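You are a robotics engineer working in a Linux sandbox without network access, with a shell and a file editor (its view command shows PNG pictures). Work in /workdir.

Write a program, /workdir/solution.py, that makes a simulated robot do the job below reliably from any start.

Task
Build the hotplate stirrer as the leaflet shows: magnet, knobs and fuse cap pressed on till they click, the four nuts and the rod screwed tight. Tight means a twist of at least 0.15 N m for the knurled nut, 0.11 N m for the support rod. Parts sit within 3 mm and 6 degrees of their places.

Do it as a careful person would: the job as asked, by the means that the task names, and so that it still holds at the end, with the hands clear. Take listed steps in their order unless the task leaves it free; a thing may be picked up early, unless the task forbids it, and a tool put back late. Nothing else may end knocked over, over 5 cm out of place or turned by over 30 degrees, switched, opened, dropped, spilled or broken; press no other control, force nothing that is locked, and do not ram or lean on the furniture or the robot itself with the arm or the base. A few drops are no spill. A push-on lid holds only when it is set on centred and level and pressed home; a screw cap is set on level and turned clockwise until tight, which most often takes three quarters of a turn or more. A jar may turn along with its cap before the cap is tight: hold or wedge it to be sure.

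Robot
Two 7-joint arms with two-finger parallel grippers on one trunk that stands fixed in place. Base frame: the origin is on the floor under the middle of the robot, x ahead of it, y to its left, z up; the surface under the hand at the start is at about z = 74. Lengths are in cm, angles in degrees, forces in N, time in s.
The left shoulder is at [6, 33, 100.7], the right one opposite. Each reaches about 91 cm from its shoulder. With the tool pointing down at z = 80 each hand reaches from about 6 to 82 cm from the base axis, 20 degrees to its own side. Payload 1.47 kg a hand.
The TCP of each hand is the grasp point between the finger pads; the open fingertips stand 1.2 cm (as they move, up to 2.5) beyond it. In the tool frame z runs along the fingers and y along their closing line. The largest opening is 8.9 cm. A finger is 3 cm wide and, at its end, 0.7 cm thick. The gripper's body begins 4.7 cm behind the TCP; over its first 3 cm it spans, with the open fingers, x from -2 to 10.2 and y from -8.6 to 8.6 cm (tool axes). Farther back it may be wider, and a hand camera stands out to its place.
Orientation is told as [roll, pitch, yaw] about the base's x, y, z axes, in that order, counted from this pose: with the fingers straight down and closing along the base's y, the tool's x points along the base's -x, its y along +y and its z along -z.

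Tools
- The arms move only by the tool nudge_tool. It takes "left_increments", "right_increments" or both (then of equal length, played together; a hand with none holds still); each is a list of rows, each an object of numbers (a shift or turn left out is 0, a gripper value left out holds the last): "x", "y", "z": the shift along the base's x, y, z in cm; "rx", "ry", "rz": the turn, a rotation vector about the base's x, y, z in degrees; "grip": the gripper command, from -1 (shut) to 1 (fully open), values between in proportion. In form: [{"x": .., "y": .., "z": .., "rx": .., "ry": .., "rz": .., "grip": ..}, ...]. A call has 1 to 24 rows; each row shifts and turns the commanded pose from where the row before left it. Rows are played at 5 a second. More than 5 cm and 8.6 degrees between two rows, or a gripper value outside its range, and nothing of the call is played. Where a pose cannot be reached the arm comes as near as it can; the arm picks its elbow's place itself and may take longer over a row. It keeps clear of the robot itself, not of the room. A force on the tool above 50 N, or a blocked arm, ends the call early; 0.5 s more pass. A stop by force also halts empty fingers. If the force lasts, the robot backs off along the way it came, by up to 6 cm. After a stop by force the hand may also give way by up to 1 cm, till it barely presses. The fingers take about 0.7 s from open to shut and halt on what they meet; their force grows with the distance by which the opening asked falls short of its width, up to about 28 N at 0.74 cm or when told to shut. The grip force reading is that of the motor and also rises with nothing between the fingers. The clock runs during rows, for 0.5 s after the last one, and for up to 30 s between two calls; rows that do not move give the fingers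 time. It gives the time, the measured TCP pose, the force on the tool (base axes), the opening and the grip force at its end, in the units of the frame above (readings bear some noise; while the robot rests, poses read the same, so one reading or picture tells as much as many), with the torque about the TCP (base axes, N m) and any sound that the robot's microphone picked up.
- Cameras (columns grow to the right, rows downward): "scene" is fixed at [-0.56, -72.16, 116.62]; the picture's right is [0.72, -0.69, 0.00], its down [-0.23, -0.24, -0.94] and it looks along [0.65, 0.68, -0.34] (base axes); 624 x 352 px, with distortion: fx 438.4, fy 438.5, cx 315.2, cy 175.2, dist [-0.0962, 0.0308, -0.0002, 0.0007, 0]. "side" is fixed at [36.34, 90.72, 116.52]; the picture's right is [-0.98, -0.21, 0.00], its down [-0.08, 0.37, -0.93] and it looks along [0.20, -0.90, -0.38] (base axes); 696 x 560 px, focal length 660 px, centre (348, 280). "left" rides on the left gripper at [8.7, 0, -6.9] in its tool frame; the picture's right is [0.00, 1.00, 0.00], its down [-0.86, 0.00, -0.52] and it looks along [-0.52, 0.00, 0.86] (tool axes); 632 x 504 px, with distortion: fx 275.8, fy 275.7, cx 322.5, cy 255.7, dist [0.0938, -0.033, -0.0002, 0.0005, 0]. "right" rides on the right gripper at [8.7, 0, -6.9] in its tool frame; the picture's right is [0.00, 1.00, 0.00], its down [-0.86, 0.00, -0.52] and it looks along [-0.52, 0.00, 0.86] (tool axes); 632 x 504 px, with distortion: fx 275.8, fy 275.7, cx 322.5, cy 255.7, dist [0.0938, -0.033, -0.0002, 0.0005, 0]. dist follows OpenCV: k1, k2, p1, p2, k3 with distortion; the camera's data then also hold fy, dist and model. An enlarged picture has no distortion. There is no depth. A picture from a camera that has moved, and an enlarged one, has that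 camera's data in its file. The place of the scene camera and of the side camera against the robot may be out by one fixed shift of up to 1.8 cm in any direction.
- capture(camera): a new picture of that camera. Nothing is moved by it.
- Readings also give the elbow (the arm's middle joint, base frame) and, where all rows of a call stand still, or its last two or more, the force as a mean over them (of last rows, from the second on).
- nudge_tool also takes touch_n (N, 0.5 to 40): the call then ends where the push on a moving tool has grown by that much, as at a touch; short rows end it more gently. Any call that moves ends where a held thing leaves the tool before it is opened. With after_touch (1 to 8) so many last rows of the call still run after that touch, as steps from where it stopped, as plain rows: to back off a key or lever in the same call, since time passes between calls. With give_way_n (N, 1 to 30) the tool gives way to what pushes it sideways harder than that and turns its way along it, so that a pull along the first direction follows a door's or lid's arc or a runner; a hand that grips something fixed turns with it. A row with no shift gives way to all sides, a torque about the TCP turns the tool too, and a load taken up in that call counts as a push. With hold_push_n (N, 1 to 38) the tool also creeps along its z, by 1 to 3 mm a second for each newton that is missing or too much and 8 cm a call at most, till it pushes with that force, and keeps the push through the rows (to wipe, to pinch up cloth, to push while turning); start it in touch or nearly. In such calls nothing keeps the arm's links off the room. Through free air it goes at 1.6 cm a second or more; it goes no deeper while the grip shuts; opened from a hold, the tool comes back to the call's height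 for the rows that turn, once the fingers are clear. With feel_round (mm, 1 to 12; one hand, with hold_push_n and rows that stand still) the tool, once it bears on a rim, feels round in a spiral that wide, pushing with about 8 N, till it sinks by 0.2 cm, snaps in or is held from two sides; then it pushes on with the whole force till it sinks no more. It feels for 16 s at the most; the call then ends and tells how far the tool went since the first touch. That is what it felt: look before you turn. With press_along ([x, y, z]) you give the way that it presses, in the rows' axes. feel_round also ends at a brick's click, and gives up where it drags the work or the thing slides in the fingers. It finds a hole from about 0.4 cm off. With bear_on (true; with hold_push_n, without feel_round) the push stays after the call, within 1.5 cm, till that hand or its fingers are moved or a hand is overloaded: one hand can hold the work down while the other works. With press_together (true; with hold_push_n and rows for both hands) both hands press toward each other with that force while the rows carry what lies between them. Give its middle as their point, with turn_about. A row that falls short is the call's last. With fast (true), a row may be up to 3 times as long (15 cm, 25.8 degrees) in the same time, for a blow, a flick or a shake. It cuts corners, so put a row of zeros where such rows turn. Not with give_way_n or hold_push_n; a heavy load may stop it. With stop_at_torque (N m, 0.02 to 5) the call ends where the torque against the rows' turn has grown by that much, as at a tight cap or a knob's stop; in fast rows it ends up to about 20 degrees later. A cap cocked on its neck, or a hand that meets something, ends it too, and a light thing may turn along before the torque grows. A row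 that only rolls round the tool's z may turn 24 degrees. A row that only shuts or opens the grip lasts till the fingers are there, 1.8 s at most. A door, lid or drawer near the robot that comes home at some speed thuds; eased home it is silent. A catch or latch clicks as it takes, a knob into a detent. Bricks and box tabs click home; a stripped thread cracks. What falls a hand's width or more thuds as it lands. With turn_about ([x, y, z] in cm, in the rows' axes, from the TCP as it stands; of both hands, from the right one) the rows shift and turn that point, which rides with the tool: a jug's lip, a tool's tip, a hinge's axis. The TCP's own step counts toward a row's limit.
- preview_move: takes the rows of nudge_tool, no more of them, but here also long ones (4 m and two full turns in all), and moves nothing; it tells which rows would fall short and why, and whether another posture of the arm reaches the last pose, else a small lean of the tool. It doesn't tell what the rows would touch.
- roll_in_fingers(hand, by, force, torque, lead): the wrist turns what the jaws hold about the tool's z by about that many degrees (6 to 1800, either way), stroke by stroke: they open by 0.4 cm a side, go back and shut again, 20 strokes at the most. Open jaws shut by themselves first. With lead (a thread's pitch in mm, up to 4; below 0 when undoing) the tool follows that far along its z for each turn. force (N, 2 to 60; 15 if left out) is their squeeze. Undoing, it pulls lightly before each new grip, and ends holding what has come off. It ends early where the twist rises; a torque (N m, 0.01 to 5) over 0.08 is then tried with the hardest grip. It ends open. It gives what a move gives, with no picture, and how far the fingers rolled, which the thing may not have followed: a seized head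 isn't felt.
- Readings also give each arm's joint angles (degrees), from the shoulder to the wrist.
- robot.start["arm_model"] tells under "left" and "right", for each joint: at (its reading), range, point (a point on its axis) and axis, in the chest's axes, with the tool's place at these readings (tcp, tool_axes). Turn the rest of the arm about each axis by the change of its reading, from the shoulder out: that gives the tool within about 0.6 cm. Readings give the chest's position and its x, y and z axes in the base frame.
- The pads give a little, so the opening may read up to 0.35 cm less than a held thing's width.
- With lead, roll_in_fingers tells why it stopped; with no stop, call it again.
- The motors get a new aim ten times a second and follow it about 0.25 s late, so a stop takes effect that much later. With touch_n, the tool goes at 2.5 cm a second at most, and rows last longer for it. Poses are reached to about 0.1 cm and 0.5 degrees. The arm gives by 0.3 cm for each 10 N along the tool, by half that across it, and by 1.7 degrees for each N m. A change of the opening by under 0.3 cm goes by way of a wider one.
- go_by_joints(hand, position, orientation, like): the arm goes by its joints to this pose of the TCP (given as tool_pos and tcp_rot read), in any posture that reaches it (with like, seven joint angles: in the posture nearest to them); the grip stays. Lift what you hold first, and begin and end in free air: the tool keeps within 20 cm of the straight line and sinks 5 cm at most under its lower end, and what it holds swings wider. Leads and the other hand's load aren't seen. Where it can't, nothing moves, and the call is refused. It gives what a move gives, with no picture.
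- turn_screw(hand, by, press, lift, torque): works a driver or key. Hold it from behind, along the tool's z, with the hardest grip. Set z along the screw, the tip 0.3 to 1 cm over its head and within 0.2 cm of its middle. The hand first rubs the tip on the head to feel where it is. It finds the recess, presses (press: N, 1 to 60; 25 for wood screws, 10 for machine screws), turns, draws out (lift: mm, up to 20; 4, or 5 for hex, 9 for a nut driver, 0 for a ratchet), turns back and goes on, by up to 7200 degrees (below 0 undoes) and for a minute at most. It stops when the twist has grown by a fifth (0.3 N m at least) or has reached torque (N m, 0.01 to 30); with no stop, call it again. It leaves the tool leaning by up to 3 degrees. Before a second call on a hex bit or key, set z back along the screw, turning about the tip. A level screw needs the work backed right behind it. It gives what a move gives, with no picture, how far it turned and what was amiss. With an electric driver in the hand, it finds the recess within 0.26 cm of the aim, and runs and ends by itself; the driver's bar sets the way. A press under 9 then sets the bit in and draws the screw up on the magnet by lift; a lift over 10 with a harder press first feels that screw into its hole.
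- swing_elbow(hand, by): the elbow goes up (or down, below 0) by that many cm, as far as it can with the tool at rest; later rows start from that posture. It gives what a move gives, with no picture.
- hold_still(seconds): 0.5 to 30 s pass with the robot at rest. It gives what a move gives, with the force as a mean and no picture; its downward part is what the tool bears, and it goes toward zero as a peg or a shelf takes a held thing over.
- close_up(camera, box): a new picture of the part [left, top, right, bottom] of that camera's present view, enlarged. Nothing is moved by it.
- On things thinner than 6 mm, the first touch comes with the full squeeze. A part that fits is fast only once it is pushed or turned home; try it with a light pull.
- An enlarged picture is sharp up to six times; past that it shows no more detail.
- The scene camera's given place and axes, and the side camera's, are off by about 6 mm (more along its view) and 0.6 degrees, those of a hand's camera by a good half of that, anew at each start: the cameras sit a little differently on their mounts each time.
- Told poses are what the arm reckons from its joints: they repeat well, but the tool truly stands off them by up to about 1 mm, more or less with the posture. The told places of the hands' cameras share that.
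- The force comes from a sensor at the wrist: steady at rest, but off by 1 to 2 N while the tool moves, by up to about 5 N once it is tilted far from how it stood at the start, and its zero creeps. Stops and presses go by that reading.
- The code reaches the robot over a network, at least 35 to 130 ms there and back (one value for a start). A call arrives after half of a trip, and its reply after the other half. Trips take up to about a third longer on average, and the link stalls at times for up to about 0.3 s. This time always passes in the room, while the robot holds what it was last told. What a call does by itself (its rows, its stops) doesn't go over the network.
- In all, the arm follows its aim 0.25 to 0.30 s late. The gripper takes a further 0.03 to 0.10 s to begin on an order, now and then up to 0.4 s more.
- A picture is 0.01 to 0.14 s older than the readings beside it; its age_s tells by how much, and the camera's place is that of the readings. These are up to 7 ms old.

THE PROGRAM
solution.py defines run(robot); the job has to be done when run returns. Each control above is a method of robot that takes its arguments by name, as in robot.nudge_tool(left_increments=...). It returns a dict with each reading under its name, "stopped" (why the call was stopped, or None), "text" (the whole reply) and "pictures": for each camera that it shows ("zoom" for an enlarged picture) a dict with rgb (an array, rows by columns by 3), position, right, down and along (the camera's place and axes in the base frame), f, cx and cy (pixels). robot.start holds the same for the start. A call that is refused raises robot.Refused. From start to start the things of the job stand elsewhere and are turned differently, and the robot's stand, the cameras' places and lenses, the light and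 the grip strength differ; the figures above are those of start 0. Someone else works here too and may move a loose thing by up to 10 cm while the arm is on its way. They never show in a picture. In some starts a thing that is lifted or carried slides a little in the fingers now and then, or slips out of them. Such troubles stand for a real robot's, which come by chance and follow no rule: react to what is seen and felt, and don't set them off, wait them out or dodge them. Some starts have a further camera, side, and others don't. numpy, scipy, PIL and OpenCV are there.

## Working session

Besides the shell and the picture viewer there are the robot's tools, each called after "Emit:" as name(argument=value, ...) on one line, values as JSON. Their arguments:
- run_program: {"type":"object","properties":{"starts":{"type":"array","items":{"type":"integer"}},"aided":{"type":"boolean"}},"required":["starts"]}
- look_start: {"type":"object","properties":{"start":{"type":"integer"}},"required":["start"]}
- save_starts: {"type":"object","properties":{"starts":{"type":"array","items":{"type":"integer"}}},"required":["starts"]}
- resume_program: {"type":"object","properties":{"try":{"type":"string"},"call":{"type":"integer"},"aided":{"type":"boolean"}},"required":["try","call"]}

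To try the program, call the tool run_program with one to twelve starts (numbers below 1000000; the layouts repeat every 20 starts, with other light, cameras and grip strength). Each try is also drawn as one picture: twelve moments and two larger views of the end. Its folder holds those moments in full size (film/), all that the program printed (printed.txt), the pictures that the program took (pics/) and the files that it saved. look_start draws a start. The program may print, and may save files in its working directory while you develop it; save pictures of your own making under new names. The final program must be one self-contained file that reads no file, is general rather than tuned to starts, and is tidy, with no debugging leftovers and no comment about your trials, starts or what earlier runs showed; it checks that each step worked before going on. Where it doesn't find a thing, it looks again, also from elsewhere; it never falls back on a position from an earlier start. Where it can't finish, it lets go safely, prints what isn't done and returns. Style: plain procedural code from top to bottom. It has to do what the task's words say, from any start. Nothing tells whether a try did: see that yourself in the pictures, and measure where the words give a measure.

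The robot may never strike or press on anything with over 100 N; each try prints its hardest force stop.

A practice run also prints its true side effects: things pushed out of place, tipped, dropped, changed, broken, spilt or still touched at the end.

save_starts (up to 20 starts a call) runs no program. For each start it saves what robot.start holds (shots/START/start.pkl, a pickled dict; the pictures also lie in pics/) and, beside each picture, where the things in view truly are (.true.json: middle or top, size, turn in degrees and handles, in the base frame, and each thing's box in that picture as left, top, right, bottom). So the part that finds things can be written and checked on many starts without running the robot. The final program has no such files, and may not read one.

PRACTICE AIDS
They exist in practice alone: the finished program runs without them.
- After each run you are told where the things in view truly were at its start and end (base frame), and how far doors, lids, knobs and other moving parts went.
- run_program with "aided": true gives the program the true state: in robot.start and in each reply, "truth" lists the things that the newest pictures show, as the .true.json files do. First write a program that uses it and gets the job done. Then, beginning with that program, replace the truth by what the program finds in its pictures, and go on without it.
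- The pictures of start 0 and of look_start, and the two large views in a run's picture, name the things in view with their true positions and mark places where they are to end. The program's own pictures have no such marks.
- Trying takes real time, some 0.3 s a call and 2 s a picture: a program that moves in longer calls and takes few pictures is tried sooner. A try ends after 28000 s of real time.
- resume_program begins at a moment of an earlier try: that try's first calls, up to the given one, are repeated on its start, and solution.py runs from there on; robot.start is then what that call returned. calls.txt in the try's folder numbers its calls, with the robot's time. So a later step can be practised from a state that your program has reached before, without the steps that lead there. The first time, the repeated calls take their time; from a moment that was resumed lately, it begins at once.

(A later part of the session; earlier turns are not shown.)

```bash
cd /workdir; cat src/70_handle* src/80_top*
```

```text
# ---------------------------------------------------------------- surveying

# How many there are of each kind, in the order in which they are told apart best.
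COUNTS = {'housing': 1, 'top': 1, 'shield': 1, 'heater': 1, 'rod': 1, 'fuse': 1, 'board': 1, 'panel': 1, 'magnet': 1,
          'motor': 1, 'red knob': 1, 'blue knob': 1, 'nut': 4, 'cap': 1, 'spacer': 4}

# Two rounds of lookouts for the left hand, mirrored for the right: x, y, z, lean and winding.
LOOKOUTS = [[(38, 23, 104, 0, 15), (60, 23, 104, 0, 15), (60, 23, 104, 25, 15)],
            [(48, 44, 102, 0, 15), (76, 33, 101, 35, 15), (44, 6, 102, 0, 40), (68, 12, 104, 25, 170)]]


def calibrate(job, hand):
    """Finds how a hand's camera sits on its mount, from the open fingers in its picture."""
    view = make_view(job['robot'].close_up(camera=hand, box=[130, 270, 510, 504])['pictures']['zoom'])
    error, support = camera_error(dict(view, camera=job['camera'][hand]), width_of(job, hand))
    if support > job['calibrated'][hand]:
        job['camera error'][hand], job['calibrated'][hand] = error, support


def survey(job):
    """Looks over the table with both hands, from new places each time, and lists the things that are not known yet."""
    rounds = job['surveys']
    job['surveys'] += 1
    views = []
    for hand in SIDE:
        take_turn(job, hand)
        own = []
        for x, y, z, lean, wound in LOOKOUTS[rounds % 2]:
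            aside = 5 * direction(100 * rounds) * (rounds > 1)
            travel(job, hand, within_reach(job, hand, pointing_down(job, hand, [x, y * SIDE[hand], z] + aside, wound, lean)), 8.88)
            if job['calibrated'][hand] < 0.6:
                calibrate(job, hand)
            own.append(look(job, hand))
        tint = job['tint'].setdefault(hand, table_tint(own))
        for view in own:
            sort_colours(view, tint)
            view['hidden_by'] = view['hidden_by'][:1]
        views += own
    if not things_of(job, 'plates mat') or not things_of(job, 'parts mat'):
        job['chart'] = chart_of(views)
        job['things'] += [thing for thing in find_furniture(views, job['chart']) if not things_of(job, thing['kind'])]
    for kind, count in COUNTS.items():
        missing = count - len(things_of(job, kind))
        if missing > 0:
            found = [(merit - 0.4 * sum(gap(pose[:3, 3], place) < 2 for place in job['mistaken']), pose)
                     for merit, pose in sightings(views, kind, job['things'])]
            job['things'] += [dict(kind=kind, pose=pose) for pose in best_of(found, missing)]


def set_pose(job, thing, pose):
    """Notes where a thing is. What is built into the housing moves with it."""
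    thing['pose'] = pose
    for other in job['things']:
        if thing['kind'] == 'housing' and 'seat' in other:
            other['pose'] = pose @ other['seat']


def inspect(job, thing):
    """Measures a thing from near by, from two sides. Forgets it, and tells so, if it is not there."""
    kind = thing['kind']
    middle, radius = middle_of(kind, thing['pose']), np.linalg.norm(BOUNDS[kind][1::2] * [1, 1, 0.5])
    distance = float(np.clip(9 + radius, 11, 18))
    hands = sorted(SIDE, key=lambda hand: max(60, gap(middle, job['shoulder'][hand])) + 3 * (hand != job['hand']))
    hand, tools = next(((hand, tools) for hand in hands if len(tools := viewpoints(job, hand, thing, distance)) == 2), (None, ()))
    views = []
    for tool in tools:
        take_turn(job, hand)
        travel(job, hand, tool)
        views.append(look(job, hand, middle, radius + 2.5, thing))
    pose, support = measure(views, kind, middle, 2.0) if views else (None, 0)
    if support > 0.5 and pose[2, 3] > TABLE - 1:
        for level in (TABLE, TABLE + MAT):
            if tilt_of(pose) < 0.5 and abs(pose[2, 3] - level) < 0.29:
                pose = fit(views, SHAPES[kind], shifted(pose, [0, 0, level - pose[2, 3]]), [0.3, 0.3, 0.001, 0.01, 0.01, 2], 0.2)[0]
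        set_pose(job, thing, pose)
        return True
    job['things'] = all_but(job, thing)
    job['mistaken'].append(middle)
    return False


def fetch(job, kind):
    """A loose thing of a kind, freshly measured; the one last handled comes first."""
    for searches in range(5):
        if searches:
            survey(job)
        loose = [thing for thing in things_of(job, kind) if 'seat' not in thing]
        for thing in sorted(loose, key=lambda thing: (not thing.get('handled'), thing['pose'][0, 3])):
            if inspect(job, thing):
                return thing
    raise LookupError(f'no {kind} was found')


def track_housing(job, hand):
    """Measures the housing anew from where the hand is."""
    housing = things_of(job, 'housing')[0]
    view = look(job, hand, subject=housing)
    pose, support = fit([view], SHAPES['housing'], housing['pose'], [0.3, 0.3, 0.03, 0.05, 0.05, 1.5], 0.3)
    if support < 0.4:
        job['housing astray'] = True
        raise RuntimeError('the housing is not where it was')
    set_pose(job, housing, pose)


# ---------------------------------------------------------------- handling

def pick(job, thing, move):
    """Shuts the fingers on a thing, as a planned move says."""
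    hand, take, grasp = move['hand'], move['take'], move['grasp']
    take_turn(job, hand)
    job['trying'] = (hand, take)
    travel(job, hand, take @ pose_of([0, 0, -3.5]), grasp['opening'])
    settle(job, hand, take @ pose_of([0, 0, -3.5]))
    thing['handled'] = True
    if move_to(job, hand, take, 0.35, touch_n=4):
        raise RuntimeError(f"the fingers met something at the {thing['kind']}")
    settle(job, hand, take)
    play(job, hand, [grip_row(0)])
    if not -0.45 < width_of(job, hand) - grasp['width'] < 0.25 or width_of(job, hand) < 0.02:
        raise RuntimeError(f"the fingers missed the {thing['kind']}")
    job['held'] = dict(hand=hand, thing=thing, pose=np.linalg.inv(grasp['pose']), width=width_of(job, hand), origin=take)
    job['trying'] = (hand, move['put'])


def lift(job):
    held = job['held']
    if shift_by(job, held['hand'], [0, 0, 2.0], 0.4, touch_n=9):
        let_go(job)
        raise RuntimeError(f"the {held['thing']['kind']} is caught")


def let_go(job):
    """Opens the fingers a little and draws them back."""
    hand = job['hand']
    kind = job['held']['thing']['kind'] if job['held'] else None
    job['held'] = None
    play(job, hand, [grip_row(width_of(job, hand) + (1.5 if kind in ('shield', 'housing') else LOOSE))])
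    move_to(job, hand, within_reach(job, hand, tool_of(job, hand) @ pose_of([0, 0, -6.5 if kind == 'rod' else -4])), 1.0)


def set_down(job, put):
    """Lowers the held thing till the tool is at a pose, or till it touches, and lets go."""
    hand = job['hand']
    travel(job, hand, shifted(put, [0, 0, 2.0]))
    settle(job, hand, shifted(put, [0, 0, 2.0]))
    shift_by(job, hand, [0, 0, -2.05], 0.15, touch_n=3)
    let_go(job)


def set_aside(job, thing, hands, shunned=()):
    """Stands a thing upright on a free place, where one of the hands can take it from above."""
    move = plan(job, thing, free_places(job, thing, hands, list(shunned)), 55, True)
    if move is None:
        raise RuntimeError(f"the {thing['kind']} cannot be taken where it is")
    pick(job, thing, move)
    lift(job)
    set_down(job, move['put'])
    thing['set aside'] = True


def check_hold(job):
    """Measures how the held thing sits in the fingers."""
    held = job['held']
    kind, tool = held['thing']['kind'], tool_of(job, held['hand'])
    shape, guess = SHAPES[kind], tool @ held['pose']
    view = look(job, held['hand'], middle_of(kind, guess), np.linalg.norm(BOUNDS[kind][1::2] * [1, 1, 0.5]) + 1.5, held['thing'])
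    swivel = 3.0 if kind in SYMMETRY else 1.0 if kind == 'rod' else 0.2
    pose, support = fit([view], shape, guess, [0.15, 0.05, 0.04, swivel, swivel, swivel], 0.7 if kind == 'shield' else 0.2, tool[:3, :3])
    slid = [(tool @ pose_of([x, 0, z + 2], turn([0, swing, 0])) @ pose_of([0, 0, -2]) @ held['pose'])
            for x, z, swing in product((-0.3, 0, 0.3), (0, 0.3, 0.6, 1.0), (-14, -7, 0, 7, 14))]
    for guess in best_of(scan(view, shape, slid, 0.1, 0.1), 3) if support < 0.65 else ():
        other, other_support = fit([view], shape, guess, [0.3, 0.05, 0.3, swivel, 6, swivel], 0.2, tool[:3, :3])
        if other_support > support + 0.12:
            pose, support = other, other_support
    if support < 0.35:
        raise RuntimeError(f'the {kind} is not seen in the fingers')
    held['thing']['pose'], held['pose'] = pose, np.linalg.inv(tool) @ pose


def recover(job):
    """After a setback: puts back what is held, and brings the hand clear and into an easy posture."""
    hand = job['hand']
    job['setbacks'] += 1
    if job['trying']:
        job['failed'].append(job['trying'])
    job['trying'] = None
    if not job['held']:
        let_go(job)
    if job['cramped']:
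        job['cramped'] = None
        shift_by(job, hand, [0, 0, max(0, 100 - tool_of(job, hand)[2, 3])], touch_n=10)
        change_posture(job, hand, rest_pose(job, hand, 40), job['easy'][hand])
    if job['held']:
        set_down(job, job['held']['origin'])


# ---------------------------------------------------------------- the top plate, which is carried between both hands

SQUEEZE = 14


def side_hold(job, hand, stations, things):
    """The tool's pose, in the plate's frame, at which the shut fingers bear on the hand's side of it all along its way."""
    side, tip, points = SIDE[hand], tip_reach(0), hand_points(0)
    corners = np.array([[x, y, tip] for x in (-1.5, 1.5) for y in (-0.7, 0.7)])
    away = heading(-local(stations[0], job['shoulder'][hand]))
    options = []
    for lean, outward, yaw in product((0, 15, 28, 40), (0, 12), range(0, 360, 15)):
        axes = turn([-side * outward, 0, 0]) @ turn(-lean * direction(away + 90)) @ turn([0, 0, yaw]) @ DOWN
        tips = corners @ axes.T
        touching = tips[side * tips[:, 1] < (side * tips[:, 1]).min() + 0.05]
        hold = pose_of([0, side * 6.8, 1.4] - touching.mean(0), axes)
        cost = lean / 25 + 0.2 * (outward == 0) - 0.5 * np.ptp(touching[:, 0]) * (np.ptp(touching[:, 2]) < 0.1)
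        cost += max(strain(job, hand, station @ hold, 20) for station in (stations[0], stations[1], stations[-1]))
        inner = carry(hold, points[:, :3])
        if distance_to(SHAPES['top'], inner).min() > -0.1 and (side * inner[:, 1] - points[:, 3]).min() > 0.5:
            options.append((cost, hold))
    for cost, hold in sorted(options, key=first):
        ends = [stations[0] @ shifted(hold, [0, side * 0.9, 0]), stations[-1] @ shifted(hold, [0, side * 0.9, 0])]
        if cost < 9 and all(arm_room(job, hand, tool, points, things).min() > 0.25 for tool in ends + [s @ hold for s in stations]):
            return hold
    raise RuntimeError(f'the {hand} hand has no room at the top plate')


def play_both(job, rows, **options):
    """Plays rows for each hand together. Tells whether they were stopped."""
    for done in range(0, len(rows['left']), 24):
        parts = {hand + '_increments': rows[hand][done:done + 24] for hand in SIDE}
        if note(job, job['robot'].nudge_tool(**parts, **options))['stopped']:
            return True
    return False


def shift_both(job, plate, outward, up, count, **options):
    """Moves both hands apart, across the plate, and up."""
    steps = {hand: (side * outward * plate[:3, 1] + [0, 0, up]) / count for hand, side in SIDE.items()}
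    return play_both(job, {hand: [dict(zip('xyz', map(float, steps[hand])))] * count for hand in SIDE}, **options)


def between_hands(job):
    """A frame that goes with both hands: midway between them, with its y toward the left one."""
    left, right = [carry(tool_of(job, hand), [0, 0, tip_reach(0)]) for hand in SIDE]
    return flat_pose(*(left + right) / 2, heading(left - right) - 90)


def carry_between(job, plate, hold, poses, **options):
    """Moves the plate through some poses while the hands press on it."""
    start = between_hands(job) @ hold
    rows = rows_along([shifted(pose, pose[:3, 2] * 1.4) for pose in [start] + poses])
    middle = carry(start, [0, 0, 1.4]) - tool_of(job, 'right')[:3, 3]
    stopped = play_both(job, dict(left=rows, right=rows), hold_push_n=SQUEEZE, press_together=True, turn_about=middle.tolist(), **options)
    plate['pose'] = between_hands(job) @ hold
    return stopped


def carry_top(job, plate, seat):
    """Takes the top plate between the shut fingers of both hands, and lowers it over the heater."""
    start = min(like_poses('top', plate['pose']), key=lambda pose: abs(heading(pose[:3, 0])))
    seat = squared_up('top', start, seat)
    hover, others = shifted(seat, [0, 0, 3.0]), all_but(job, plate)
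    raised = flat_pose(start[0, 3], start[1, 3], hover[2, 3] + 0.5, heading(start[:3, 0]))
    aside = np.array([0, -2.0, 0.5]) * (gap(start[:3, 3], seat[:3, 3]) > 4)
    way = [start, raised, shifted(hover, aside + [start[0, 3] - seat[0, 3], 0, 0]), shifted(hover, aside), hover]
    stations = [start] + [pose for a, b in zip(way, way[1:]) for pose in between(a, b, 2.0)]
    holds = {hand: side_hold(job, hand, [start, raised] + stations + [seat], others) for hand in SIDE}
    take_turn(job, 'left')
    for hand, side in SIDE.items():
        job['hand'], ready = hand, start @ shifted(holds[hand], [0, side * 0.9, 3.0])
        travel(job, hand, ready, 0)
        settle(job, hand, ready)
    if shift_both(job, start, 0, -3.0, 10, touch_n=4):
        shift_both(job, start, 0, 5, 5)
        raise RuntimeError('the fingers met something at the top plate')
    shift_both(job, start, -0.85, 0, 4)
    hold = np.linalg.inv(between_hands(job)) @ start
    carry_between(job, plate, hold, [start] * 4)
    hold = np.linalg.inv(between_hands(job)) @ start
    carry_between(job, plate, hold, between(start, shifted(start, [0, 0, 1]), 0.25) + stations[1:])
    housing = things_of(job, 'housing')[0]
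    views = [look(job, hand, subject=plate) for hand in SIDE]
    pose, support = fit(views, SHAPES['top'], plate['pose'], [0.5, 0.3, 0.3, 2, 4, 2], 0.5)
    if support > 0.4:
        plate['pose'], hold = pose, np.linalg.inv(between_hands(job)) @ pose
        for view in views:
            view['hidden_by'] = [(SHAPES['top'], pose)] + [solid for solid in view['hidden_by'] if solid[0] is not SHAPES['housing']]
        seen = fit(views, SHAPES['housing'], housing['pose'], [0.2, 0.2, 0.03, 0.05, 0.05, 1], 0.25)[0]
        seat = seen @ np.linalg.inv(housing['pose']) @ seat
        set_pose(job, housing, seen)
        for x, y in [(0, 0)] + [0.25 * direction(way)[:2] for way in (0, 180, 90, 270, 45, 225, 135, 315)]:
            above = shifted(seat, [x, y, 1.3])
            carry_between(job, plate, hold, between(plate['pose'], shifted(above, [0, 0, max(0, plate['pose'][2, 3] - above[2, 3])]), 0.3) + [above])
            carry_between(job, plate, hold, between(above, shifted(above, [0, 0, -1.5]), 0.12), touch_n=4)
            if plate['pose'][2, 3] < seat[2, 3] + 0.35:
                break
    shift_both(job, seat, 0.9, 0, 3)
    shift_both(job, seat, 0, 7, 4)
    park(job, 'right')
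    job['hand'] = 'left'
```

```bash
cd /workdir; cat src/90_job* dev_shim.py tr.sh; ls runs runs/017*108 | head -100
```

```text
# ---------------------------------------------------------------- the job

# The steps in the leaflet's order. Each has a kind, the x, y and z of its foot in the housing once it is home,
# the z at which it first meets its seat, and the force with which it is pushed there.
STEPS = [('fuse', 11.31, -5, 5.8, 8.0, 4), ('board', -9.0, 0, 3.6, 4.5, 6), ('motor', 2.11, 0, 1.4, 2.3, 8),
         ('cap', 11.31, -5, 7.5, 9.0, 16), ('panel', -8.9, 0, 5.8, 7.4, 5), ('magnet', 2.11, 0, 4.6, 5.55, 12),
         ('red knob', -9.6, 4.62, 6.2, 7.4, 16), ('blue knob', -9.6, -4.62, 6.2, 7.4, 16),
         ('shield', 2.11, 0, 5.8, 9.33, 4), *[('spacer', x, y, 5.95, 9.33, 4) for x, y in STUDS],
         ('heater', 2.11, 0, 7.95, 9.33, 6), *[('nut', x, y, 8.3, 9.33, 4) for x, y in STUDS],
         ('top', 2.11, 0, 7.45, 9.33, 4), ('rod', 11.31, 5, 6.0, 7.1, 4)]
CLICKING = ('cap', 'magnet', 'red knob', 'blue knob')
# For what is screwed: the z at which its thread begins, the pitch, and the twist with which it is tightened.
THREADS = {'nut': (8.95, 0.1, 0.21), 'rod': (6.8, 0.125, 0.15)}


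def new_job(robot):
    start = robot.start
    job = dict(robot=robot, read={}, things=[], hand='left', held=None, trying=None, cramped=None, clicked=False,
               setbacks=0, surveys=0, drags=0, failed=[], mistaken=[], tint={})
    job['housing astray'] = True
    note(job, start)
    job['shoulder'] = {hand: np.array(start['chest position']) + [6, 33 * side, 0] for hand, side in SIDE.items()}
    job['lens'] = {hand: start['pictures'][hand] for hand in SIDE}
    job['easy'] = {hand: start[hand + '_joint angles'] for hand in SIDE}
    job['camera'] = {hand: np.linalg.inv(tool_of(job, hand)) @ make_view(job['lens'][hand])['camera'] for hand in SIDE}
    job['camera error'] = {hand: np.eye(4) for hand in SIDE}
    job['calibrated'] = {hand: 0.0 for hand in SIDE}
    return job


def seat_of(job, step, z=None):
    return things_of(job, 'housing')[0]['pose'] @ pose_of([step[1], step[2], step[3] if z is None else z])


def squared_up(kind, pose, seat):
    """A seat's pose, turned as nearly like a thing's pose as the thing's symmetry allows."""
    own = heading(pose[:3, 0] + np.cross(pose[:3, 1], [0, 0, 1]))
    return flat_pose(*seat[:3, 3], own + (wrapped(heading(seat[:3, 0]) - own, SYMMETRY[kind]) if kind in SYMMETRY else 0))


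def is_at(kind, pose, seat, above=0.25):
    """Whether a thing stands square on a seat, or at most some way above it."""
    turned = np.linalg.norm(turn_vector(squared_up(kind, pose, seat)[:3, :3] @ pose[:3, :3].T))
    return gap(pose[:3, 3], seat[:3, 3]) < 0.28 and -0.3 < pose[2, 3] - seat[2, 3] < above and turned < 5


def set_housing(job):
    """Drags the housing by its divider to where the arms reach all its seats. Tells whether it stands there."""
    housing = fetch(job, 'housing')
    job['housing astray'] = False
    place = housing_place(job)
    if gap(place[:3, 3], housing['pose'][:3, 3]) < 0.9 + 0.5 * job['drags']:
        return True
    for thing in in_the_way(job, place):
        if inspect(job, thing):
            set_aside(job, thing, ['right'], [dict(housing, pose=place)])
    move = plan(job, housing, [(0, place)], 35, False)
    if move is None:
        raise RuntimeError('the housing cannot be taken')
    pick(job, housing, move)
    shift = place[:3, 3] - housing['pose'][:3, 3]
    shift_by(job, move['hand'], shift * (1 + 0.6 / np.linalg.norm(shift)), 0.6, touch_n=30)
    let_go(job)
    job['drags'] += 1
    return False


def put_in(job, step, put):
    """Brings the held thing over its seat, lowers it and pushes it as deep as it goes without turning."""
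    kind, _, _, foot, rim, push = step
    held, hand = job['held'], job['hand']
    foot = THREADS[kind][0] if kind in THREADS else foot
    rise = max(rim, 5.0) + 1.2 - foot
    travel(job, hand, shifted(put, [0, 0, rise]))
    for _ in range(3):
        check_hold(job)
        track_housing(job, hand)
        seat = squared_up(kind, held['thing']['pose'], seat_of(job, step, foot))
        put = seat @ np.linalg.inv(held['pose'])
        settle(job, hand, shifted(put, [0, 0, rise]), held['pose'][:3, 3])
        if not move_to(job, hand, shifted(put, [0, 0, rim - foot + 0.5]), 0.4, touch_n=4):
            settle(job, hand, shifted(put, [0, 0, rim - foot + 0.5]), held['pose'][:3, 3])
            shift_by(job, hand, [0, 0, foot - rim - 0.75], 0.12, touch_n=2.5)
        margin = min(0.3, 0.6 * (rim - foot))
        feel = dict(feel_round=3) if held['thing']['pose'][2, 3] > seat[2, 3] + margin else {}
        play(job, hand, [{}] * 5, hold_push_n=push, press_along=[0, 0, -1], **feel)
        if held['thing']['pose'][2, 3] < seat[2, 3] + margin or (kind in CLICKING and job['clicked']):
            return
        shift_by(job, hand, [0, 0, seat[2, 3] + rise - held['thing']['pose'][2, 3]], 0.5, touch_n=9)
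    raise RuntimeError(f'the {kind} does not go into its seat')


def press_home(job, step):
    """Presses on a thing with shut fingers till it clicks."""
    kind = step[0]
    top = seat_of(job, step, step[3] + BOUNDS[kind][5] + tip_reach(0))
    options = [(0, pose @ pose_of([0, 0, 0], DOWN)) for pose in like_poses('cap', top)]
    for hand in sorted(SIDE, key=lambda hand: hand != job['hand']):
        tool = best_tool(job, hand, options, 100, hand_points(0), [thing for thing in job['things'] if thing['kind'] != kind], 9)[1]
        if tool is not None:
            take_turn(job, hand)
            travel(job, hand, shifted(tool, [0, 0, 2]), 0)
            shift_by(job, hand, [0, 0, -2.3], 0.12, touch_n=3)
            for force in (15, 28):
                if not job['clicked']:
                    play(job, hand, [{}] * 6, hold_push_n=force)
            shift_by(job, hand, [0, 0, 4], 1.0)
            return
    raise RuntimeError(f'no hand reaches the {kind}')


def free_windings(job, hand, point, width, things):
    """The two ends of the widest sweep that a hand pointing down at a point has room for, in clockwise order."""
    runs, points = [[]], hand_points(width)
    for wound in range(10, 326, 9):
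        if arm_room(job, hand, pointing_down(job, hand, point, wound), points, things).min() > 0:
            runs[-1].append(wound)
        else:
            runs.append([])
    sweep = max(runs, key=len)
    if len(sweep) < 6:
        raise RuntimeError('there is no room to turn the hand')
    return (sweep[-1], sweep[0])[::SIDE[hand]]


def screw_down(job, step):
    """Turns the held thing clockwise, stroke by stroke, till it is tight."""
    kind, hand, held = step[0], job['hand'], job['held']
    _, pitch, tight = THREADS[kind]
    width, foot = held['width'], held['thing']['pose'][:3, 3].copy()
    point = foot + [0, 0, tool_of(job, hand)[2, 3] - foot[2]]
    lowest = seat_of(job, step)[2, 3] + point[2] - foot[2]
    start, end = free_windings(job, hand, np.r_[point[:2], lowest + 0.1], width + LOOSE, all_but(job, held['thing']))
    sweep_left = lambda: SIDE[hand] * (winding(job, hand, tool_of(job, hand)) - end)
    if kind == 'rod':
        tool = tool_of(job, hand)
        stroke = [pose_of(foot, turn([0, 0, -angle])) @ shifted(tool, -foot - [0, 0, pitch * angle / 360])
                  for angle in np.arange(0, max(9, sweep_left()), 8)]
        play(job, hand, rows_along(stroke), stop_at_torque=0.08)
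    job['held'], turned, stiff = None, 0, False
    while turned < 4000:
        point[2] = max(lowest, foot[2] - pitch * turned / 360 + np.linalg.norm(held['pose'][:3, 3]))
        play(job, hand, [grip_row(width + LOOSE)])
        back = abs(start - end) - sweep_left()
        if sweep_left() < 60:
            count = int(np.ceil(back / 24))
            play(job, hand, [dict(rz=back / count)] * count)
        settle(job, hand, pointing_down(job, hand, point, winding(job, hand, tool_of(job, hand))))
        play(job, hand, [grip_row(0 if stiff else width - 0.4)])
        if width_of(job, hand) < width - 0.25:
            raise RuntimeError(f'the {kind} has come off its thread')
        before = sweep_left()
        if stiff and play(job, hand, [dict(rz=-2.0)] * 24, stop_at_torque=tight):
            return let_go(job)
        count = int(np.ceil(before / 24))
        stiff = not stiff and play(job, hand, [dict(rz=-before / count, z=-pitch * before / count / 360)] * count, stop_at_torque=0.08)
        turned += max(20, before - sweep_left())
    raise RuntimeError(f'the {kind} does not get tight')


def seen_home(job, thing, step):
    """Whether a thing sits in its seat, as seen from where the hand is or else from two sides."""
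    kind = thing['kind']
    seat = squared_up(kind, thing['pose'], seat_of(job, step))
    thing['pose'] = seat
    view = look(job, job['hand'], middle_of(kind, seat), np.linalg.norm(BOUNDS[kind][1::2] * [1, 1, 0.5]) + 1.5, thing)
    pose, support = fit([view], SHAPES[kind], seat, [0.05, 0.05, 0.4, 1, 1, 1], 0.25)
    return (support > 0.5 and is_at(kind, pose, seat)) or (inspect(job, thing) and is_at(kind, thing['pose'], seat))


def build_in(job, step):
    """One go at a step. Tells whether the step is done."""
    kind = step[0]
    thing = fetch(job, kind)
    seat = seat_of(job, step, THREADS[kind][0] if kind in THREADS else None)
    started = is_at(kind, thing['pose'], seat_of(job, step), 0.9 if kind in THREADS else 0.25)
    job['clicked'] = job['clicked'] and started
    if kind == 'top':
        carry_top(job, thing, seat)
    elif kind in THREADS or not started:
        upright = kind in (*CLICKING, *THREADS, 'shield', 'heater')
        move = plan(job, thing, [(0, pose) for pose in like_poses(kind, seat) if pose[2, 2] > 0], 0 if upright else 35, False)
        if move is None and kind in ON_MAT:
            raise RuntimeError(f'no hand can bring the {kind} to its seat')
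        if move is None or (move['cost'] > 6 and not thing.get('set aside') and kind not in ON_MAT):
            set_aside(job, thing, [hand for hand in SIDE if reach_over(job, hand, seat[:3, 3] + [0, 0, 5]) > 1.5] or SIDE)
            return False
        pick(job, thing, move)
        if not started:
            lift(job)
            put_in(job, step, move['put'])
        screw_down(job, step) if kind in THREADS else let_go(job)
    job['trying'] = None
    if not seen_home(job, thing, step):
        raise RuntimeError(f'the {kind} is not in its seat')
    if kind in CLICKING and not job['clicked']:
        press_home(job, step)
    thing['seat'] = np.linalg.inv(things_of(job, 'housing')[0]['pose']) @ squared_up(kind, thing['pose'], seat_of(job, step))
    job['clicked'] = False
    return True


def persevere(job, step):
    """Goes at a step, with the housing in place, till it is done or has failed too often."""
    failures = (RuntimeError, job['robot'].Refused)
    troubled = False
    for _ in range(12):
        try:
            if troubled:
                recover(job)
            troubled = False
            if job['housing astray']:
                job['housing astray'] = not set_housing(job)
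            elif build_in(job, step):
                return
        except failures as trouble:
            print('setback:', trouble)
            troubled = True
    raise LookupError(f'the {step[0]} could not be built in')


def run(robot):
    job = new_job(robot)
    for done, step in enumerate(STEPS):
        try:
            persevere(job, step)
        except LookupError as trouble:
            print(f'Stopped: {trouble}. Not done:', ', '.join(step[0] for step in STEPS[done:]))
            break
    for hand in SIDE:
        park(job, hand)


# ======== development shim (not part of the final program)
import time as _time, pickle as _pickle, os as _os, sys as _sys
np.set_printoptions(precision=2, suppress=True, linewidth=220)
_T0 = _time.time(); _D = dict(calls=0, t=0.0, n=0, log=open('trace.txt', 'w'), truth={})
_NAME = {'housing':'hotplate housing','top':'white top plate','board':'circuit board','panel':'control panel','motor':'stirrer motor','magnet':'ring magnet','red knob':'red knob','blue knob':'blue knob','cap':'fuse cap','spacer':'ceramic spacer','shield':'heat shield','heater':'heater plate','fuse':'fuse'}
def _log(*a):
    print('[%d %.0f %.0f]' % (_D['calls'], _D['t'], _time.time() - _T0), *a, file=_D['log'], flush=True)
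class _Robot:
    def __init__(self, robot): self.r = robot; self.start = robot.start; self.Refused = robot.Refused
    def __getattr__(self, name):
        def call(**kw):
            try: reply = getattr(self.r, name)(**kw)
            except self.r.Refused as e:
                _log('REFUSED', name, e); raise
            _D['calls'] += 1; _D['t'] = reply.get('time_s', _D['t'])
            if 'truth' in reply: _D['truth'] = reply['truth']
            extra = [l[:170] for l in reply['text'].split('\n') if not l.startswith(('left', 'right', 'time', 'chest', 'stopped', 'stops so'))]
            if name != 'close_up':
                hs = [h for h in ('left', 'right') if h + '_increments' in kw or kw.get('hand') == h]
                n = len(kw.get(hs[0] + '_increments', [])) if hs else 0
                opts = {k: (np.round(v, 1).tolist() if isinstance(v, list) else v) for k, v in kw.items() if not k.endswith('increments') and k not in ('press_along', 'like')}
                _log('   .', name[:5], n, opts or '', *['%s %s %s F%s T%s w%.2f/%.0f q%s' % (h[0], reply[h + '_tool_pos'], reply[h + '_tcp_rot'], reply.get(h + '_mean force', reply[h + '_ft_force']), reply[h + '_torque'], reply[h + '_width'], reply[h + '_finger_force'], [round(q) for q in reply[h + '_joint angles']]) for h in hs], (reply['stopped'] or '')[:90], extra or '')
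            return reply
        return call
def _pp(kind, pose):
    return '%s yaw %.1f tilt %.1f' % (middle_of(kind, pose), heading(pose[:3, 0]), tilt_of(pose))
def _kind(shape): return next((k for k, s in SHAPES.items() if s is shape), None)
def _draw(view, shape, pose):
    im = (255 * (view['rgb'] / 255.) ** .7).astype(np.uint8)
    P, N, _ = visible_edges(view, shape, pose)
    if len(P) >= 3:
        off, cl = nearest_edges(view, P, N, shape['rough']); px, sc = project(view, P)
        for p, o, c, s in zip(px, off, cl, sc):
            cv2.circle(im, tuple(int(v) for v in np.round(p * 8)), 11, (0, 255, 0) if c > .5 and abs(o) < 1.3 * max(shape['rough'], .8 / s) else (255, 0, 255), -1, cv2.LINE_AA, 3)
    return cv2.resize(im, (474, 378), interpolation=cv2.INTER_AREA)
def _report(tag, views, kind, guess, pose, support, extra=None):
    _D['n'] += 1
    tr = [t for t in _D['truth'] if t['name'] == _NAME.get(kind)]
    tr = min(tr, key=lambda t: gap(t['centre'], middle_of(kind, pose))) if tr else None
    _log(tag, '#%d' % _D['n'], kind, _pp(kind, pose), 'support %.2f' % support, 'moved', middle_of(kind, pose) - guess, ('TRUE %s %.0f T%.0f' % (tr['centre'], wrapped(tr['yaw'] + 90), tr['tilt'])) if tr else '')
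    _os.makedirs('fits', exist_ok=True)
    cv2.imwrite('fits/%03d_%s_%s.jpg' % (_D['n'], tag, kind.replace(' ', '')), np.hstack([_draw(v, SHAPES[kind], pose) for v in views])[..., ::-1])
    slim = [dict({k: v[k] for k in ('camera', 'f', 'centre', 'hidden_by', 'tool')}, png=cv2.imencode('.jpg', v['rgb'], [cv2.IMWRITE_JPEG_QUALITY, 96])[1]) for v in views]
    _pickle.dump(dict(tag=tag, kind=kind, views=slim, guess=guess, pose=pose, support=support, truth=tr, extra=extra), open('fits/%03d.pkl' % _D['n'], 'wb'))
_fit, _measure = fit, measure
def fit(views, shape, guess, slack, reach=0.3, axes=np.eye(3)):
    pose, support = _fit(views, shape, guess, slack, reach, axes); who = _sys._getframe(1).f_code.co_name
    if who in ('check_hold', 'track_housing', 'seen_home', 'carry_top'):
        _report(who, views, _kind(shape), middle_of(_kind(shape), guess), pose, support, (guess, slack, reach, axes))
    return pose, support
def measure(views, kind, middle, span, ways=None):
    pose, support = _measure(views, kind, middle, span, ways)
    if _sys._getframe(1).f_code.co_name == 'inspect': _report('inspect', views, kind, middle, pose, support)
    return pose, support
def _wrap(name, after=None):
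    inner = globals()[name]
    def outer(job, *a, **k):
        t0 = _time.process_time()
        if not after: _log(name, *[x['kind'] if isinstance(x, dict) and 'kind' in x else x for x in a if isinstance(x, (str, tuple)) or (isinstance(x, dict) and 'kind' in x)])
        try: out = inner(job, *a, **k)
        except Exception as e:
            if name in ('build_in', 'set_housing', 'recover'): _log('TROUBLE in', name, repr(e))
            raise
        if after: _log(name, after(job, out, *a), 'cpu %.1f' % (_time.process_time() - t0))
        return out
    globals()[name] = outer
for _n in ('pick', 'lift', 'put_in', 'set_down', 'let_go', 'screw_down', 'press_home', 'recover', 'build_in', 'set_housing', 'carry_top', 'change_posture', 'set_aside'): _wrap(_n)
_wrap('plan', lambda job, m, *a: m and '%s cost %.1f lean %.0f drop %.2f take %s w%.0f put %s w%.0f' % (m['hand'], m['cost'], 180 - tilt_of(m['grasp']['pose']), m['grasp']['drop'], m['take'][:3, 3], winding(job, m['hand'], m['take']), m['put'][:3, 3], winding(job, m['hand'], m['put'])))
_wrap('survey', lambda job, out: ' '.join('%s(%.0f,%.0f)' % (t['kind'], *t['pose'][:2, 3]) for t in job['things'] if 'seat' not in t) + ' calibrated %s' % job['calibrated'])
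_wrap('housing_place', lambda job, out: out[:2, 3] - things_of(job, 'housing')[0]['pose'][:2, 3])
_wrap('free_windings', lambda job, out, *a: out)
_wrap('side_hold', lambda job, out, *a: '%s %s z%s x%s' % (a[0], out[:3, 3], out[:3, 2], out[:3, 0]))
_persevere, _new_job, _run = persevere, new_job, run
def persevere(job, step):
    _pickle.dump({k: v for k, v in job.items() if k != 'robot'}, open('job_%03d_%s.pkl' % (_D['calls'], step[0].replace(' ', '')), 'wb'))
    _persevere(job, step)
    _log('DONE', step[0])
def new_job(robot):
    if not RESUME: return _new_job(robot)
    job = _pickle.load(open(RESUME, 'rb')); job['robot'] = robot; note(job, robot.start); return job
def run(robot):
    global STEPS
    STEPS = pick_steps(robot, STEPS)
    try: _run(_Robot(robot))
    finally: print('robot time %.0f, real %.0f, cpu %.0f, calls %d' % (_D['t'], _time.time() - _T0, _time.process_time(), _D['calls']))
#!/bin/bash
# summary of a run's traces: tr.sh 017
for d in /workdir/runs/$1_start*; do echo "== $(basename $d): $(grep -c DONE $d/trace.txt) done; $(tail -1 $d/printed.txt)"; grep -h "TROUBLE\|REFUSED" $d/trace.txt | cut -c1-${2:-170}; grep -A6 Traceback $d/printed.txt | tail -3; done
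runs:
002_start0
003_start0
004_start0
005_start0
006_start0
006_start20
007_start0
008_start0
008_start1
008_start10
008_start11
008_start13
008_start14
008_start15
008_start16
008_start2
008_start4
008_start7
008_start8
009_start0
010_start0
011_start0
013_start20
013_start40
013_start60
014_start40
015_start60
016_start100
017_start101
017_start102
017_start103
017_start104
017_start107
017_start108
017_start113
017_start115

runs/017_start108:
calls.txt
film
film.png
fits
job_000_shield.pkl
job_056_spacer.pkl
job_112_spacer.pkl
job_138_spacer.pkl
job_159_spacer.pkl
job_203_heater.pkl
job_234_top.pkl
pics
printed.txt
solution.py
trace.txt
```

```bash
cd /workdir; ./tr.sh 017; grep -n "inspect\|seen_home\|TROUBLE\|DONE\|check_hold\|plan \|survey" runs/017_start108/trace.txt | cut -c1-230 | head -70
```

```text
== 017_start101: 7 done; robot time 628, real 1154, cpu 67, calls 342
[226 420 793] TROUBLE in build_in RuntimeError('the fingers met something at the heater')
[235 437 817] TROUBLE in build_in RuntimeError('the fingers met something at the heater')
[244 454 842] TROUBLE in build_in RuntimeError('the fingers met something at the heater')
[252 467 863] TROUBLE in build_in RuntimeError('the fingers met something at the heater')
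[263 483 887] TROUBLE in build_in RuntimeError('the fingers met something at the heater')
[274 502 916] TROUBLE in build_in RuntimeError('the fingers met something at the heater')
[313 565 1027] TROUBLE in build_in RuntimeError('the right arm did not get to [70. 18. 83.]')
== 017_start102: 7 done; robot time 415, real 762, cpu 53, calls 227
== 017_start103: 0 done; robot time 166, real 272, cpu 26, calls 102
[19 52 117] TROUBLE in set_housing RuntimeError('the left arm did not get to [51. 13. 97.]')
[27 62 133] TROUBLE in set_housing RuntimeError('the left arm did not get to [51. 13. 97.]')
[35 72 147] TROUBLE in set_housing RuntimeError('the left arm did not get to [51. 13. 97.]')
[41 81 158] TROUBLE in set_housing RuntimeError('the left arm did not get to [51. 13. 97.]')
[49 91 171] TROUBLE in set_housing RuntimeError('the left arm did not get to [51. 13. 97.]')
[57 102 185] TROUBLE in set_housing RuntimeError('the left arm did not get to [51. 13. 97.]')
[63 111 195] TROUBLE in set_housing RuntimeError('the left arm did not get to [51. 13. 97.]')
[71 121 209] TROUBLE in set_housing RuntimeError('the left arm did not get to [51. 13. 97.]')
[79 131 223] TROUBLE in set_housing RuntimeError('the left arm did not get to [51. 13. 97.]')
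[85 141 234] TROUBLE in set_housing RuntimeError('the left arm did not get to [51. 13. 97.]')
[93 152 250] TROUBLE in set_housing RuntimeError('the left arm did not get to [51. 13. 97.]')
[101 162 267] TROUBLE in set_housing RuntimeError('the left arm did not get to [51. 13. 97.]')
== 017_start104: 0 done; robot time 169, real 261, cpu 25, calls 103
[20 49 107] TROUBLE in set_housing RuntimeError('the right arm did not get to [46. -3. 97.]')
[28 60 122] TROUBLE in set_housing RuntimeError('the right arm did not get to [46. -3. 97.]')
[36 72 137] TROUBLE in set_housing RuntimeError('the right arm did not get to [46. -3. 97.]')
[42 81 147] TROUBLE in set_housing RuntimeError('the right arm did not get to [46. -3. 97.]')
[50 94 164] TROUBLE in set_housing RuntimeError('the right arm did not get to [46. -3. 97.]')
[58 104 181] TROUBLE in set_housing RuntimeError('the right arm did not get to [46. -3. 97.]')
[64 113 192] TROUBLE in set_housing RuntimeError('the right arm did not get to [46. -3. 97.]')
[72 124 205] TROUBLE in set_housing RuntimeError('the right arm did not get to [46. -3. 97.]')
[80 135 218] TROUBLE in set_housing RuntimeError('the right arm did not get to [46. -3. 97.]')
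[86 144 229] TROUBLE in set_housing RuntimeError('the right arm did not get to [46. -3. 97.]')
[94 154 244] TROUBLE in set_housing RuntimeError('the right arm did not get to [46. -3. 97.]')
[102 165 257] TROUBLE in set_housing RuntimeError('the right arm did not get to [46. -3. 97.]')
== 017_start107: 6 done; robot time 913, real 1575, cpu 93, calls 466
[228 431 799] TROUBLE in build_in RuntimeError('the fingers met something at the heater')
[237 448 825] TROUBLE in build_in RuntimeError('the fingers met something at the heater')
[248 468 853] TROUBLE in build_in RuntimeError('the fingers met something at the heater')
[302 573 1056] TROUBLE in build_in RuntimeError('the top is not in its seat')
[308 581 1071] TROUBLE in build_in RuntimeError('the left hand has no room at the top plate')
[314 590 1086] TROUBLE in build_in RuntimeError('the left hand has no room at the top plate')
[320 599 1102] TROUBLE in build_in RuntimeError('the left hand has no room at the top plate')
[326 608 1117] TROUBLE in build_in RuntimeError('the left hand has no room at the top plate')
[332 619 1137] TROUBLE in build_in RuntimeError('the left hand has no room at the top plate')
[338 628 1154] TROUBLE in build_in RuntimeError('the left hand has no room at the top plate')
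[344 637 1170] TROUBLE in build_in RuntimeError('the left hand has no room at the top plate')
[350 646 1186] TROUBLE in build_in RuntimeError('the left hand has no room at the top plate')
[383 725 1305] TROUBLE in build_in RuntimeError('the left arm did not get to [ 33.  21. 104.]')
[465 908 1570] TROUBLE in build_in LookupError('no top was found')
== 017_start108: 7 done; robot time 509, real 925, cpu 55, calls 257
[86 182 355] TROUBLE in build_in RuntimeError('the spacer is not in its seat')
== 017_start113: 6 done; robot time 646, real 1299, cpu 65, calls 349
[180 325 614] TROUBLE in build_in RuntimeError('the fingers met something at the heater')
[191 344 639] TROUBLE in build_in RuntimeError('the fingers met something at the heater')
[200 361 662] TROUBLE in build_in RuntimeError('the fingers met something at the heater')
[269 484 1060] TROUBLE in build_in RuntimeError('the top is not in its seat')
[275 492 1074] TROUBLE in build_in RuntimeError('the left hand has no room at the top plate')
[348 642 1294] TROUBLE in build_in LookupError('no top was found')
== 017_start115: 8 done; robot time 508, real 918, cpu 65, calls 295
10:[16 24 93] survey plates mat(65,30) parts mat(65,-26) tray(92,57) tray(92,-54) leaflet(90,10) housing(58,2) top(73,21) shield(56,38) heater(73,38) rod(59,17) fuse(61,25) board(67,-41) panel(86,-33) magnet(76,-17) motor(67,-17) 
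13:[20 52 125] inspect #1 housing [58.    2.41 78.64] yaw 5.5 tilt 0.0 support 0.85 moved [-0.06 -0.02  0.14] TRUE [57.8, 2.6, 78.7] 6 T0
15:[20 52 127] plan right cost 0.1 lean 0 drop 0.00 take [52.83  1.92 79.81] w121 put [50.83  3.42 79.81] w124 cpu 1.1
30:[33 74 159] inspect #2 housing [56.47  3.35 78.65] yaw 3.5 tilt 0.0 support 0.83 moved [-0.06 -0.08  0.01] TRUE [56.3, 3.5, 78.7] 4 T0
36:[38 87 176] inspect #3 shield [56.42 38.55 76.66] yaw -0.1 tilt 0.0 support 0.69 moved [-0.08  0.12  0.11] TRUE [56.5, 38.5, 76.7] 0 T0
37:[38 87 176] plan left cost 0.2 lean 0 drop 0.00 take [62.94 38.53 78.95] w84 put [65.09  3.88 82.56] w120 cpu 0.1
48:[46 104 204] check_hold #4 shield [58.45  3.38 85.  ] yaw -85.3 tilt 2.2 support 0.63 moved [-0.08 -0.07  0.01] TRUE [58.6, 3.4, 84.7] 4 T3
49:[46 104 204] check_hold #5 shield [58.46  3.49 84.6 ] yaw -86.0 tilt 1.7 support 0.84 moved [ 0.04 -0.06  0.22] TRUE [58.6, 3.4, 84.7] 4 T3
50:[46 104 204] check_hold #6 shield [58.48  3.49 84.62] yaw -86.1 tilt 1.7 support 0.82 moved [-0.03 -0.16  0.23] TRUE [58.6, 3.4, 84.7] 4 T3
51:[46 104 204] check_hold #7 shield [58.48  3.43 84.78] yaw -86.0 tilt 1.4 support 0.72 moved [-0.04 -0.12  0.09] TRUE [58.6, 3.4, 84.7] 4 T3
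62:[56 124 249] seen_home #9 shield [58.5   3.5  80.32] yaw -86.3 tilt 0.7 support 0.68 moved [0.05 0.15 0.04] TRUE [58.5, 3.7, 80.3] 4 T0
63:[56 124 249] DONE shield
69:[62 137 271] inspect #10 spacer [ 45.73 -18.49  75.05] yaw -0.0 tilt 0.0 support 0.96 moved [-0.03  0.12 -0.75] TRUE [45.7, -18.4, 75.0] -112 T0
70:[62 137 271] plan left cost 0.4 lean 0 drop 0.00 take [ 45.74 -18.49  77.54] w116 put [63.12  8.65 83.49] w118 cpu 0.1
82:[71 159 307] check_hold #11 spacer [63.12  8.76 85.52] yaw 94.6 tilt 0.1 support 1.00 moved [-0.    0.1   0.01] TRUE [63.1, 8.7, 85.5] -81 T1
94:[82 176 345] seen_home #13 spacer [63.15  8.66 81.31] yaw 94.7 tilt 0.7 support 0.39 moved [0.03 0.03 0.34] TRUE [63.1, 8.9, 81.0] -81 T0
97:[86 182 355] inspect #14 spacer [63.12  8.92 81.05] yaw -0.0 tilt 0.0 support 0.96 moved [0.01 0.28 0.08] TRUE [63.1, 8.9, 81.0] -81 T0
98:[86 182 355] TROUBLE in build_in RuntimeError('the spacer is not in its seat')
106:[92 196 378] inspect #15 spacer [63.09  8.92 81.09] yaw -0.0 tilt 0.0 support 0.99 moved [-0.04 -0.    0.04] TRUE [63.1, 8.9, 81.0] -81 T0
107:[92 196 378] plan left cost 0.1 lean 0 drop 0.00 take [63.09  8.92 83.63] w284 put [63.12  8.63 83.5 ] w280 cpu 0.1
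119:[101 209 400] check_hold #16 spacer [63.08  8.68 85.56] yaw -103.3 tilt 0.3 support 0.95 moved [-0.02  0.04 -0.02] TRUE [63.1, 8.6, 85.4] -82 T1
131:[112 227 440] seen_home #18 spacer [62.96  8.64 80.65] yaw -103.2 tilt 0.3 support 0.89 moved [-0.05  0.08 -0.28] TRUE [63.1, 8.9, 81.0] -82 T0
132:[112 227 440] DONE spacer
138:[118 240 459] inspect #19 spacer [ 56.99 -24.03  75.63] yaw 0.0 tilt 0.0 support 0.99 moved [-0.39  0.18 -0.17] TRUE [56.9, -23.9, 75.6] 20 T0
139:[118 240 460] plan right cost 0.0 lean 0 drop 0.00 take [ 56.99 -24.04  78.14] w58 put [63.68 -1.42 83.47] w56 cpu 0.1
153:[129 256 486] check_hold #20 spacer [63.63 -1.37 85.41] yaw -27.4 tilt 0.3 support 0.91 moved [-0.06  0.08 -0.02] TRUE [63.6, -1.3, 85.4] 41 T0
163:[138 281 547] seen_home #22 spacer [63.83 -1.22 80.94] yaw -26.9 tilt 0.7 support 1.00 moved [-0.01  0.04 -0.06] TRUE [63.7, -1.1, 81.0] 41 T0
164:[138 281 547] DONE spacer
168:[142 287 558] inspect #23 spacer [ 77.55 -26.04  75.66] yaw 0.0 tilt 0.0 support 0.98 moved [-0.91  0.18 -0.14] TRUE [77.5, -25.9, 75.6] -134 T0
169:[142 287 558] plan right cost 0.8 lean 15 drop 0.00 take [ 77.21 -26.6   78.05] w123 put [53.61  7.53 83.45] w80 cpu 0.1
181:[151 303 583] check_hold #24 spacer [53.23  8.03 85.57] yaw -43.4 tilt 0.3 support 1.00 moved [ 0.05 -0.03 -0.01] TRUE [53.1, 8.2, 85.6] -55 T1
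190:[159 316 607] seen_home #26 spacer [53.14  8.16 80.86] yaw -43.4 tilt 0.8 support 0.99 moved [-0.09 -0.01 -0.09] TRUE [53.0, 8.3, 81.0] -55 T0
191:[159 316 607] DONE spacer
204:[178 363 668] survey plates mat(65,30) parts mat(65,-26) tray(92,57) tray(92,-54) leaflet(90,10) housing(56,3) top(73,21) heater(73,38) rod(59,17) fuse(61,25) board(67,-41) panel(86,-33) magnet(76,-17) motor(67,-17) red knob(8
209:[184 378 688] inspect #27 spacer [74.48  7.54 75.1 ] yaw -119.5 tilt 0.0 support 0.76 moved [-0.15  0.15 -0.7 ] TRUE [74.6, 7.5, 75.0] 172 T0
210:[184 378 689] plan left cost 1.3 lean 15 drop 0.00 take [73.84  7.59 77.45] w200 put [54.27 -1.31 83.4 ] w82 cpu 0.3
222:[193 398 715] check_hold #28 spacer [53.88 -1.83 85.54] yaw 50.7 tilt 0.3 support 1.00 moved [-0.07 -0.02  0.01] TRUE [53.9, -1.9, 85.5] 45 T0
233:[203 412 743] seen_home #30 spacer [53.74 -1.68 80.94] yaw 50.7 tilt 0.4 support 0.97 moved [-0.04 -0.05  0.  ] TRUE [53.7, -1.7, 81.0] 45 T0
234:[203 412 743] DONE spacer
239:[208 422 756] inspect #31 heater [73.42 38.53 76.94] yaw -0.1 tilt 0.0 support 0.89 moved [ 0.04  0.14 -0.05] TRUE [73.5, 38.5, 76.9] 0 T0
240:[208 422 756] plan left cost 0.3 lean 0 drop 0.00 take [73.42 38.53 79.38] w85 put [58.46  3.66 85.13] w123 cpu 0.0
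256:[221 443 792] check_hold #32 heater [58.47  3.81 85.36] yaw 93.2 tilt 0.8 support 0.87 moved [-0.02  0.06  0.04] TRUE [58.5, 3.7, 85.4] 3 T1
270:[234 459 831] seen_home #34 heater [58.45  3.62 82.68] yaw 93.5 tilt 0.2 support 0.90 moved [ 0.04 -0.06 -0.01] TRUE [58.5, 3.6, 82.7] 4 T0
271:[234 459 831] DONE heater
275:[238 466 843] inspect #35 top [73.37 21.55 77.38] yaw 89.9 tilt 0.0 support 0.98 moved [-0.12  0.11  0.06] TRUE [73.5, 21.5, 77.4] 0 T0
296:[256 505 920] seen_home #38 top [58.34  3.68 82.63] yaw 4.1 tilt 0.2 support 1.00 moved [-0.18  0.01  0.05] TRUE [58.5, 3.7, 82.7] 4 T0
297:[256 505 920] DONE top
```

```bash
cd /workdir; cat kin.py; nproc; free -g
```

```text
import numpy as np, pickle
from scipy.spatial.transform import Rotation as Rot
from devlib import rot
s=pickle.load(open('/workdir/shots/0/start.pkl','rb'))
def rod(a,t):
    K=np.array([[0,-a[2],a[1]],[a[2],0,-a[0]],[-a[1],a[0],0]]); return np.eye(3)+np.sin(t)*K+(1-np.cos(t))*K@K
def fk(h,q):
    m=s['arm_model'][h]; R=np.eye(3); t=np.array([0,0,100.7]); P=[];A=[]
    for p,a,d in zip(np.array(m['point']),np.array(m['axis']),np.radians(np.array(q)-m['at'])):
        P.append(R@p+t); A.append(R@a); r=rod(a/np.linalg.norm(a),d); t=t+R@(p-r@p); R=R@r
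    return R@m['tcp']+t, R@np.array(m['tool_axes']).T, np.array(P), np.array(A)
if __name__=='__main__':
    np.set_printoptions(precision=1,suppress=True)
    for q in ([81.8, -100.7, -120.6, 137.8, -63.1, 2.5, -147.5],[81.9, -81.3, -118.8, 142.5, -61.9, 2.5, -137.4],[0,0,0,0,0,0,0]):
        p,R,P,A=fk('left',q); print(p,R[:,2]); print(P[2:]); 
    p,R,P,A=fk('left',[0]*7); print(P,A,R); p,R,P,A=fk('right',[0]*7); print(p,P,A,R)
def ik(h,p,R,q0,up=1.0,n=150):
    q=np.array(q0,float); lim=np.array(s['arm_model'][h]['range'])
    for i in range(n):
        pp,RR,P,A=fk(h,q)
        e=np.r_[(p-pp)/30,Rot.from_matrix(R@RR.T).as_rotvec()]
        J=np.r_[np.cross(A,pp-P).T/30,A.T]
        Ji=J.T@np.linalg.inv(J@J.T+1e-4*np.eye(6))
        g=np.zeros(7); g[:3]=np.cross(A[:3],P[3]-P[:3])[:,2]/30*up
        dq=Ji@e+(np.eye(7)-Ji@J)@g*0.2*(i<n-20)
        q=np.clip(q+np.degrees(dq)*min(1,0.2/np.abs(dq).max()),lim[:,0],lim[:,1])
    return q,np.abs(e).max()
def side(th,hd):
    h=np.array([np.cos(np.radians(hd)),np.sin(np.radians(hd)),0]); t=np.radians(th)
    z=h*np.cos(t)-np.array([0,0,np.sin(t)]); x=np.array([h[1],-h[0],0])
    return np.c_[x,np.cross(z,x),z],h
def allik(h,p,R,n=72):
    """closed form over the wrist-offset angle q7"""
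    out=[]; sg=-1 if h=='left' else 1
    S=np.array([6,33*-sg,100.7]); lim=np.array(s['arm_model'][h]['range'])
    L1=np.hypot(5.25,29.3); L2=np.hypot(7.75,34.25)
    Rz=lambda t:rod(np.array([0,0,sg]),t); Ry=lambda t:rod(np.array([0,1.,0]),t)
    Z=np.diag([-1.,-1,1]); 
    for q7 in np.radians(np.linspace(-174,174,n)):
        R6=R@Z.T@Rz(q7).T
        W=p-R6@np.array([-7.6,0,24.7]); a6=R6[:,1]; d=np.linalg.norm(W-S)
        if d>L1+L2-1e-3 or d<10: continue
        g=np.arccos((d*d-L1*L1-L2*L2)/(2*L1*L2)); q4=g+np.arctan2(5.25,29.3)+np.arctan2(7.75,34.25)
        v=Ry(q4).T@np.array([5.25,0,29.3])+[-7.75,0,34.25]
        u=(W-S)/d; c=v[2]/d
        t=a6-u*(a6@u); k=-c*(a6@u)/np.linalg.norm(t); t/=np.linalg.norm(t); m=1-c*c-k*k
        if m<0: continue
        for sgn in (1,-1):
            a5=c*u+k*t+sgn*np.sqrt(m)*np.cross(u,t)
            x4=((W-S)-v[2]*a5)/v[0]; R4=np.c_[x4,np.cross(a5,x4),a5]
            R3=R4@Ry(q4).T; e=Rot.from_matrix(R3).as_euler('ZYZ')
            M=R4.T@R6; q5=np.arctan2(-M[0,1],M[1,1]); q6=np.arctan2(-M[2,0],M[2,2])
            for ee in (e,np.array([e[0]+np.pi,-e[1],e[2]+np.pi])):
                q=np.degrees([sg*ee[0],ee[1],sg*ee[2],q4,sg*q5,q6,q7]); q=(q+180)%360-180
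                if ((q>lim[:,0])&(q<lim[:,1])).all(): out.append(q)
    return out
2
               total        used        free      shared  buff/cache   available
Mem:               3           0           3           0           0           3
Swap:              0           0           0
```

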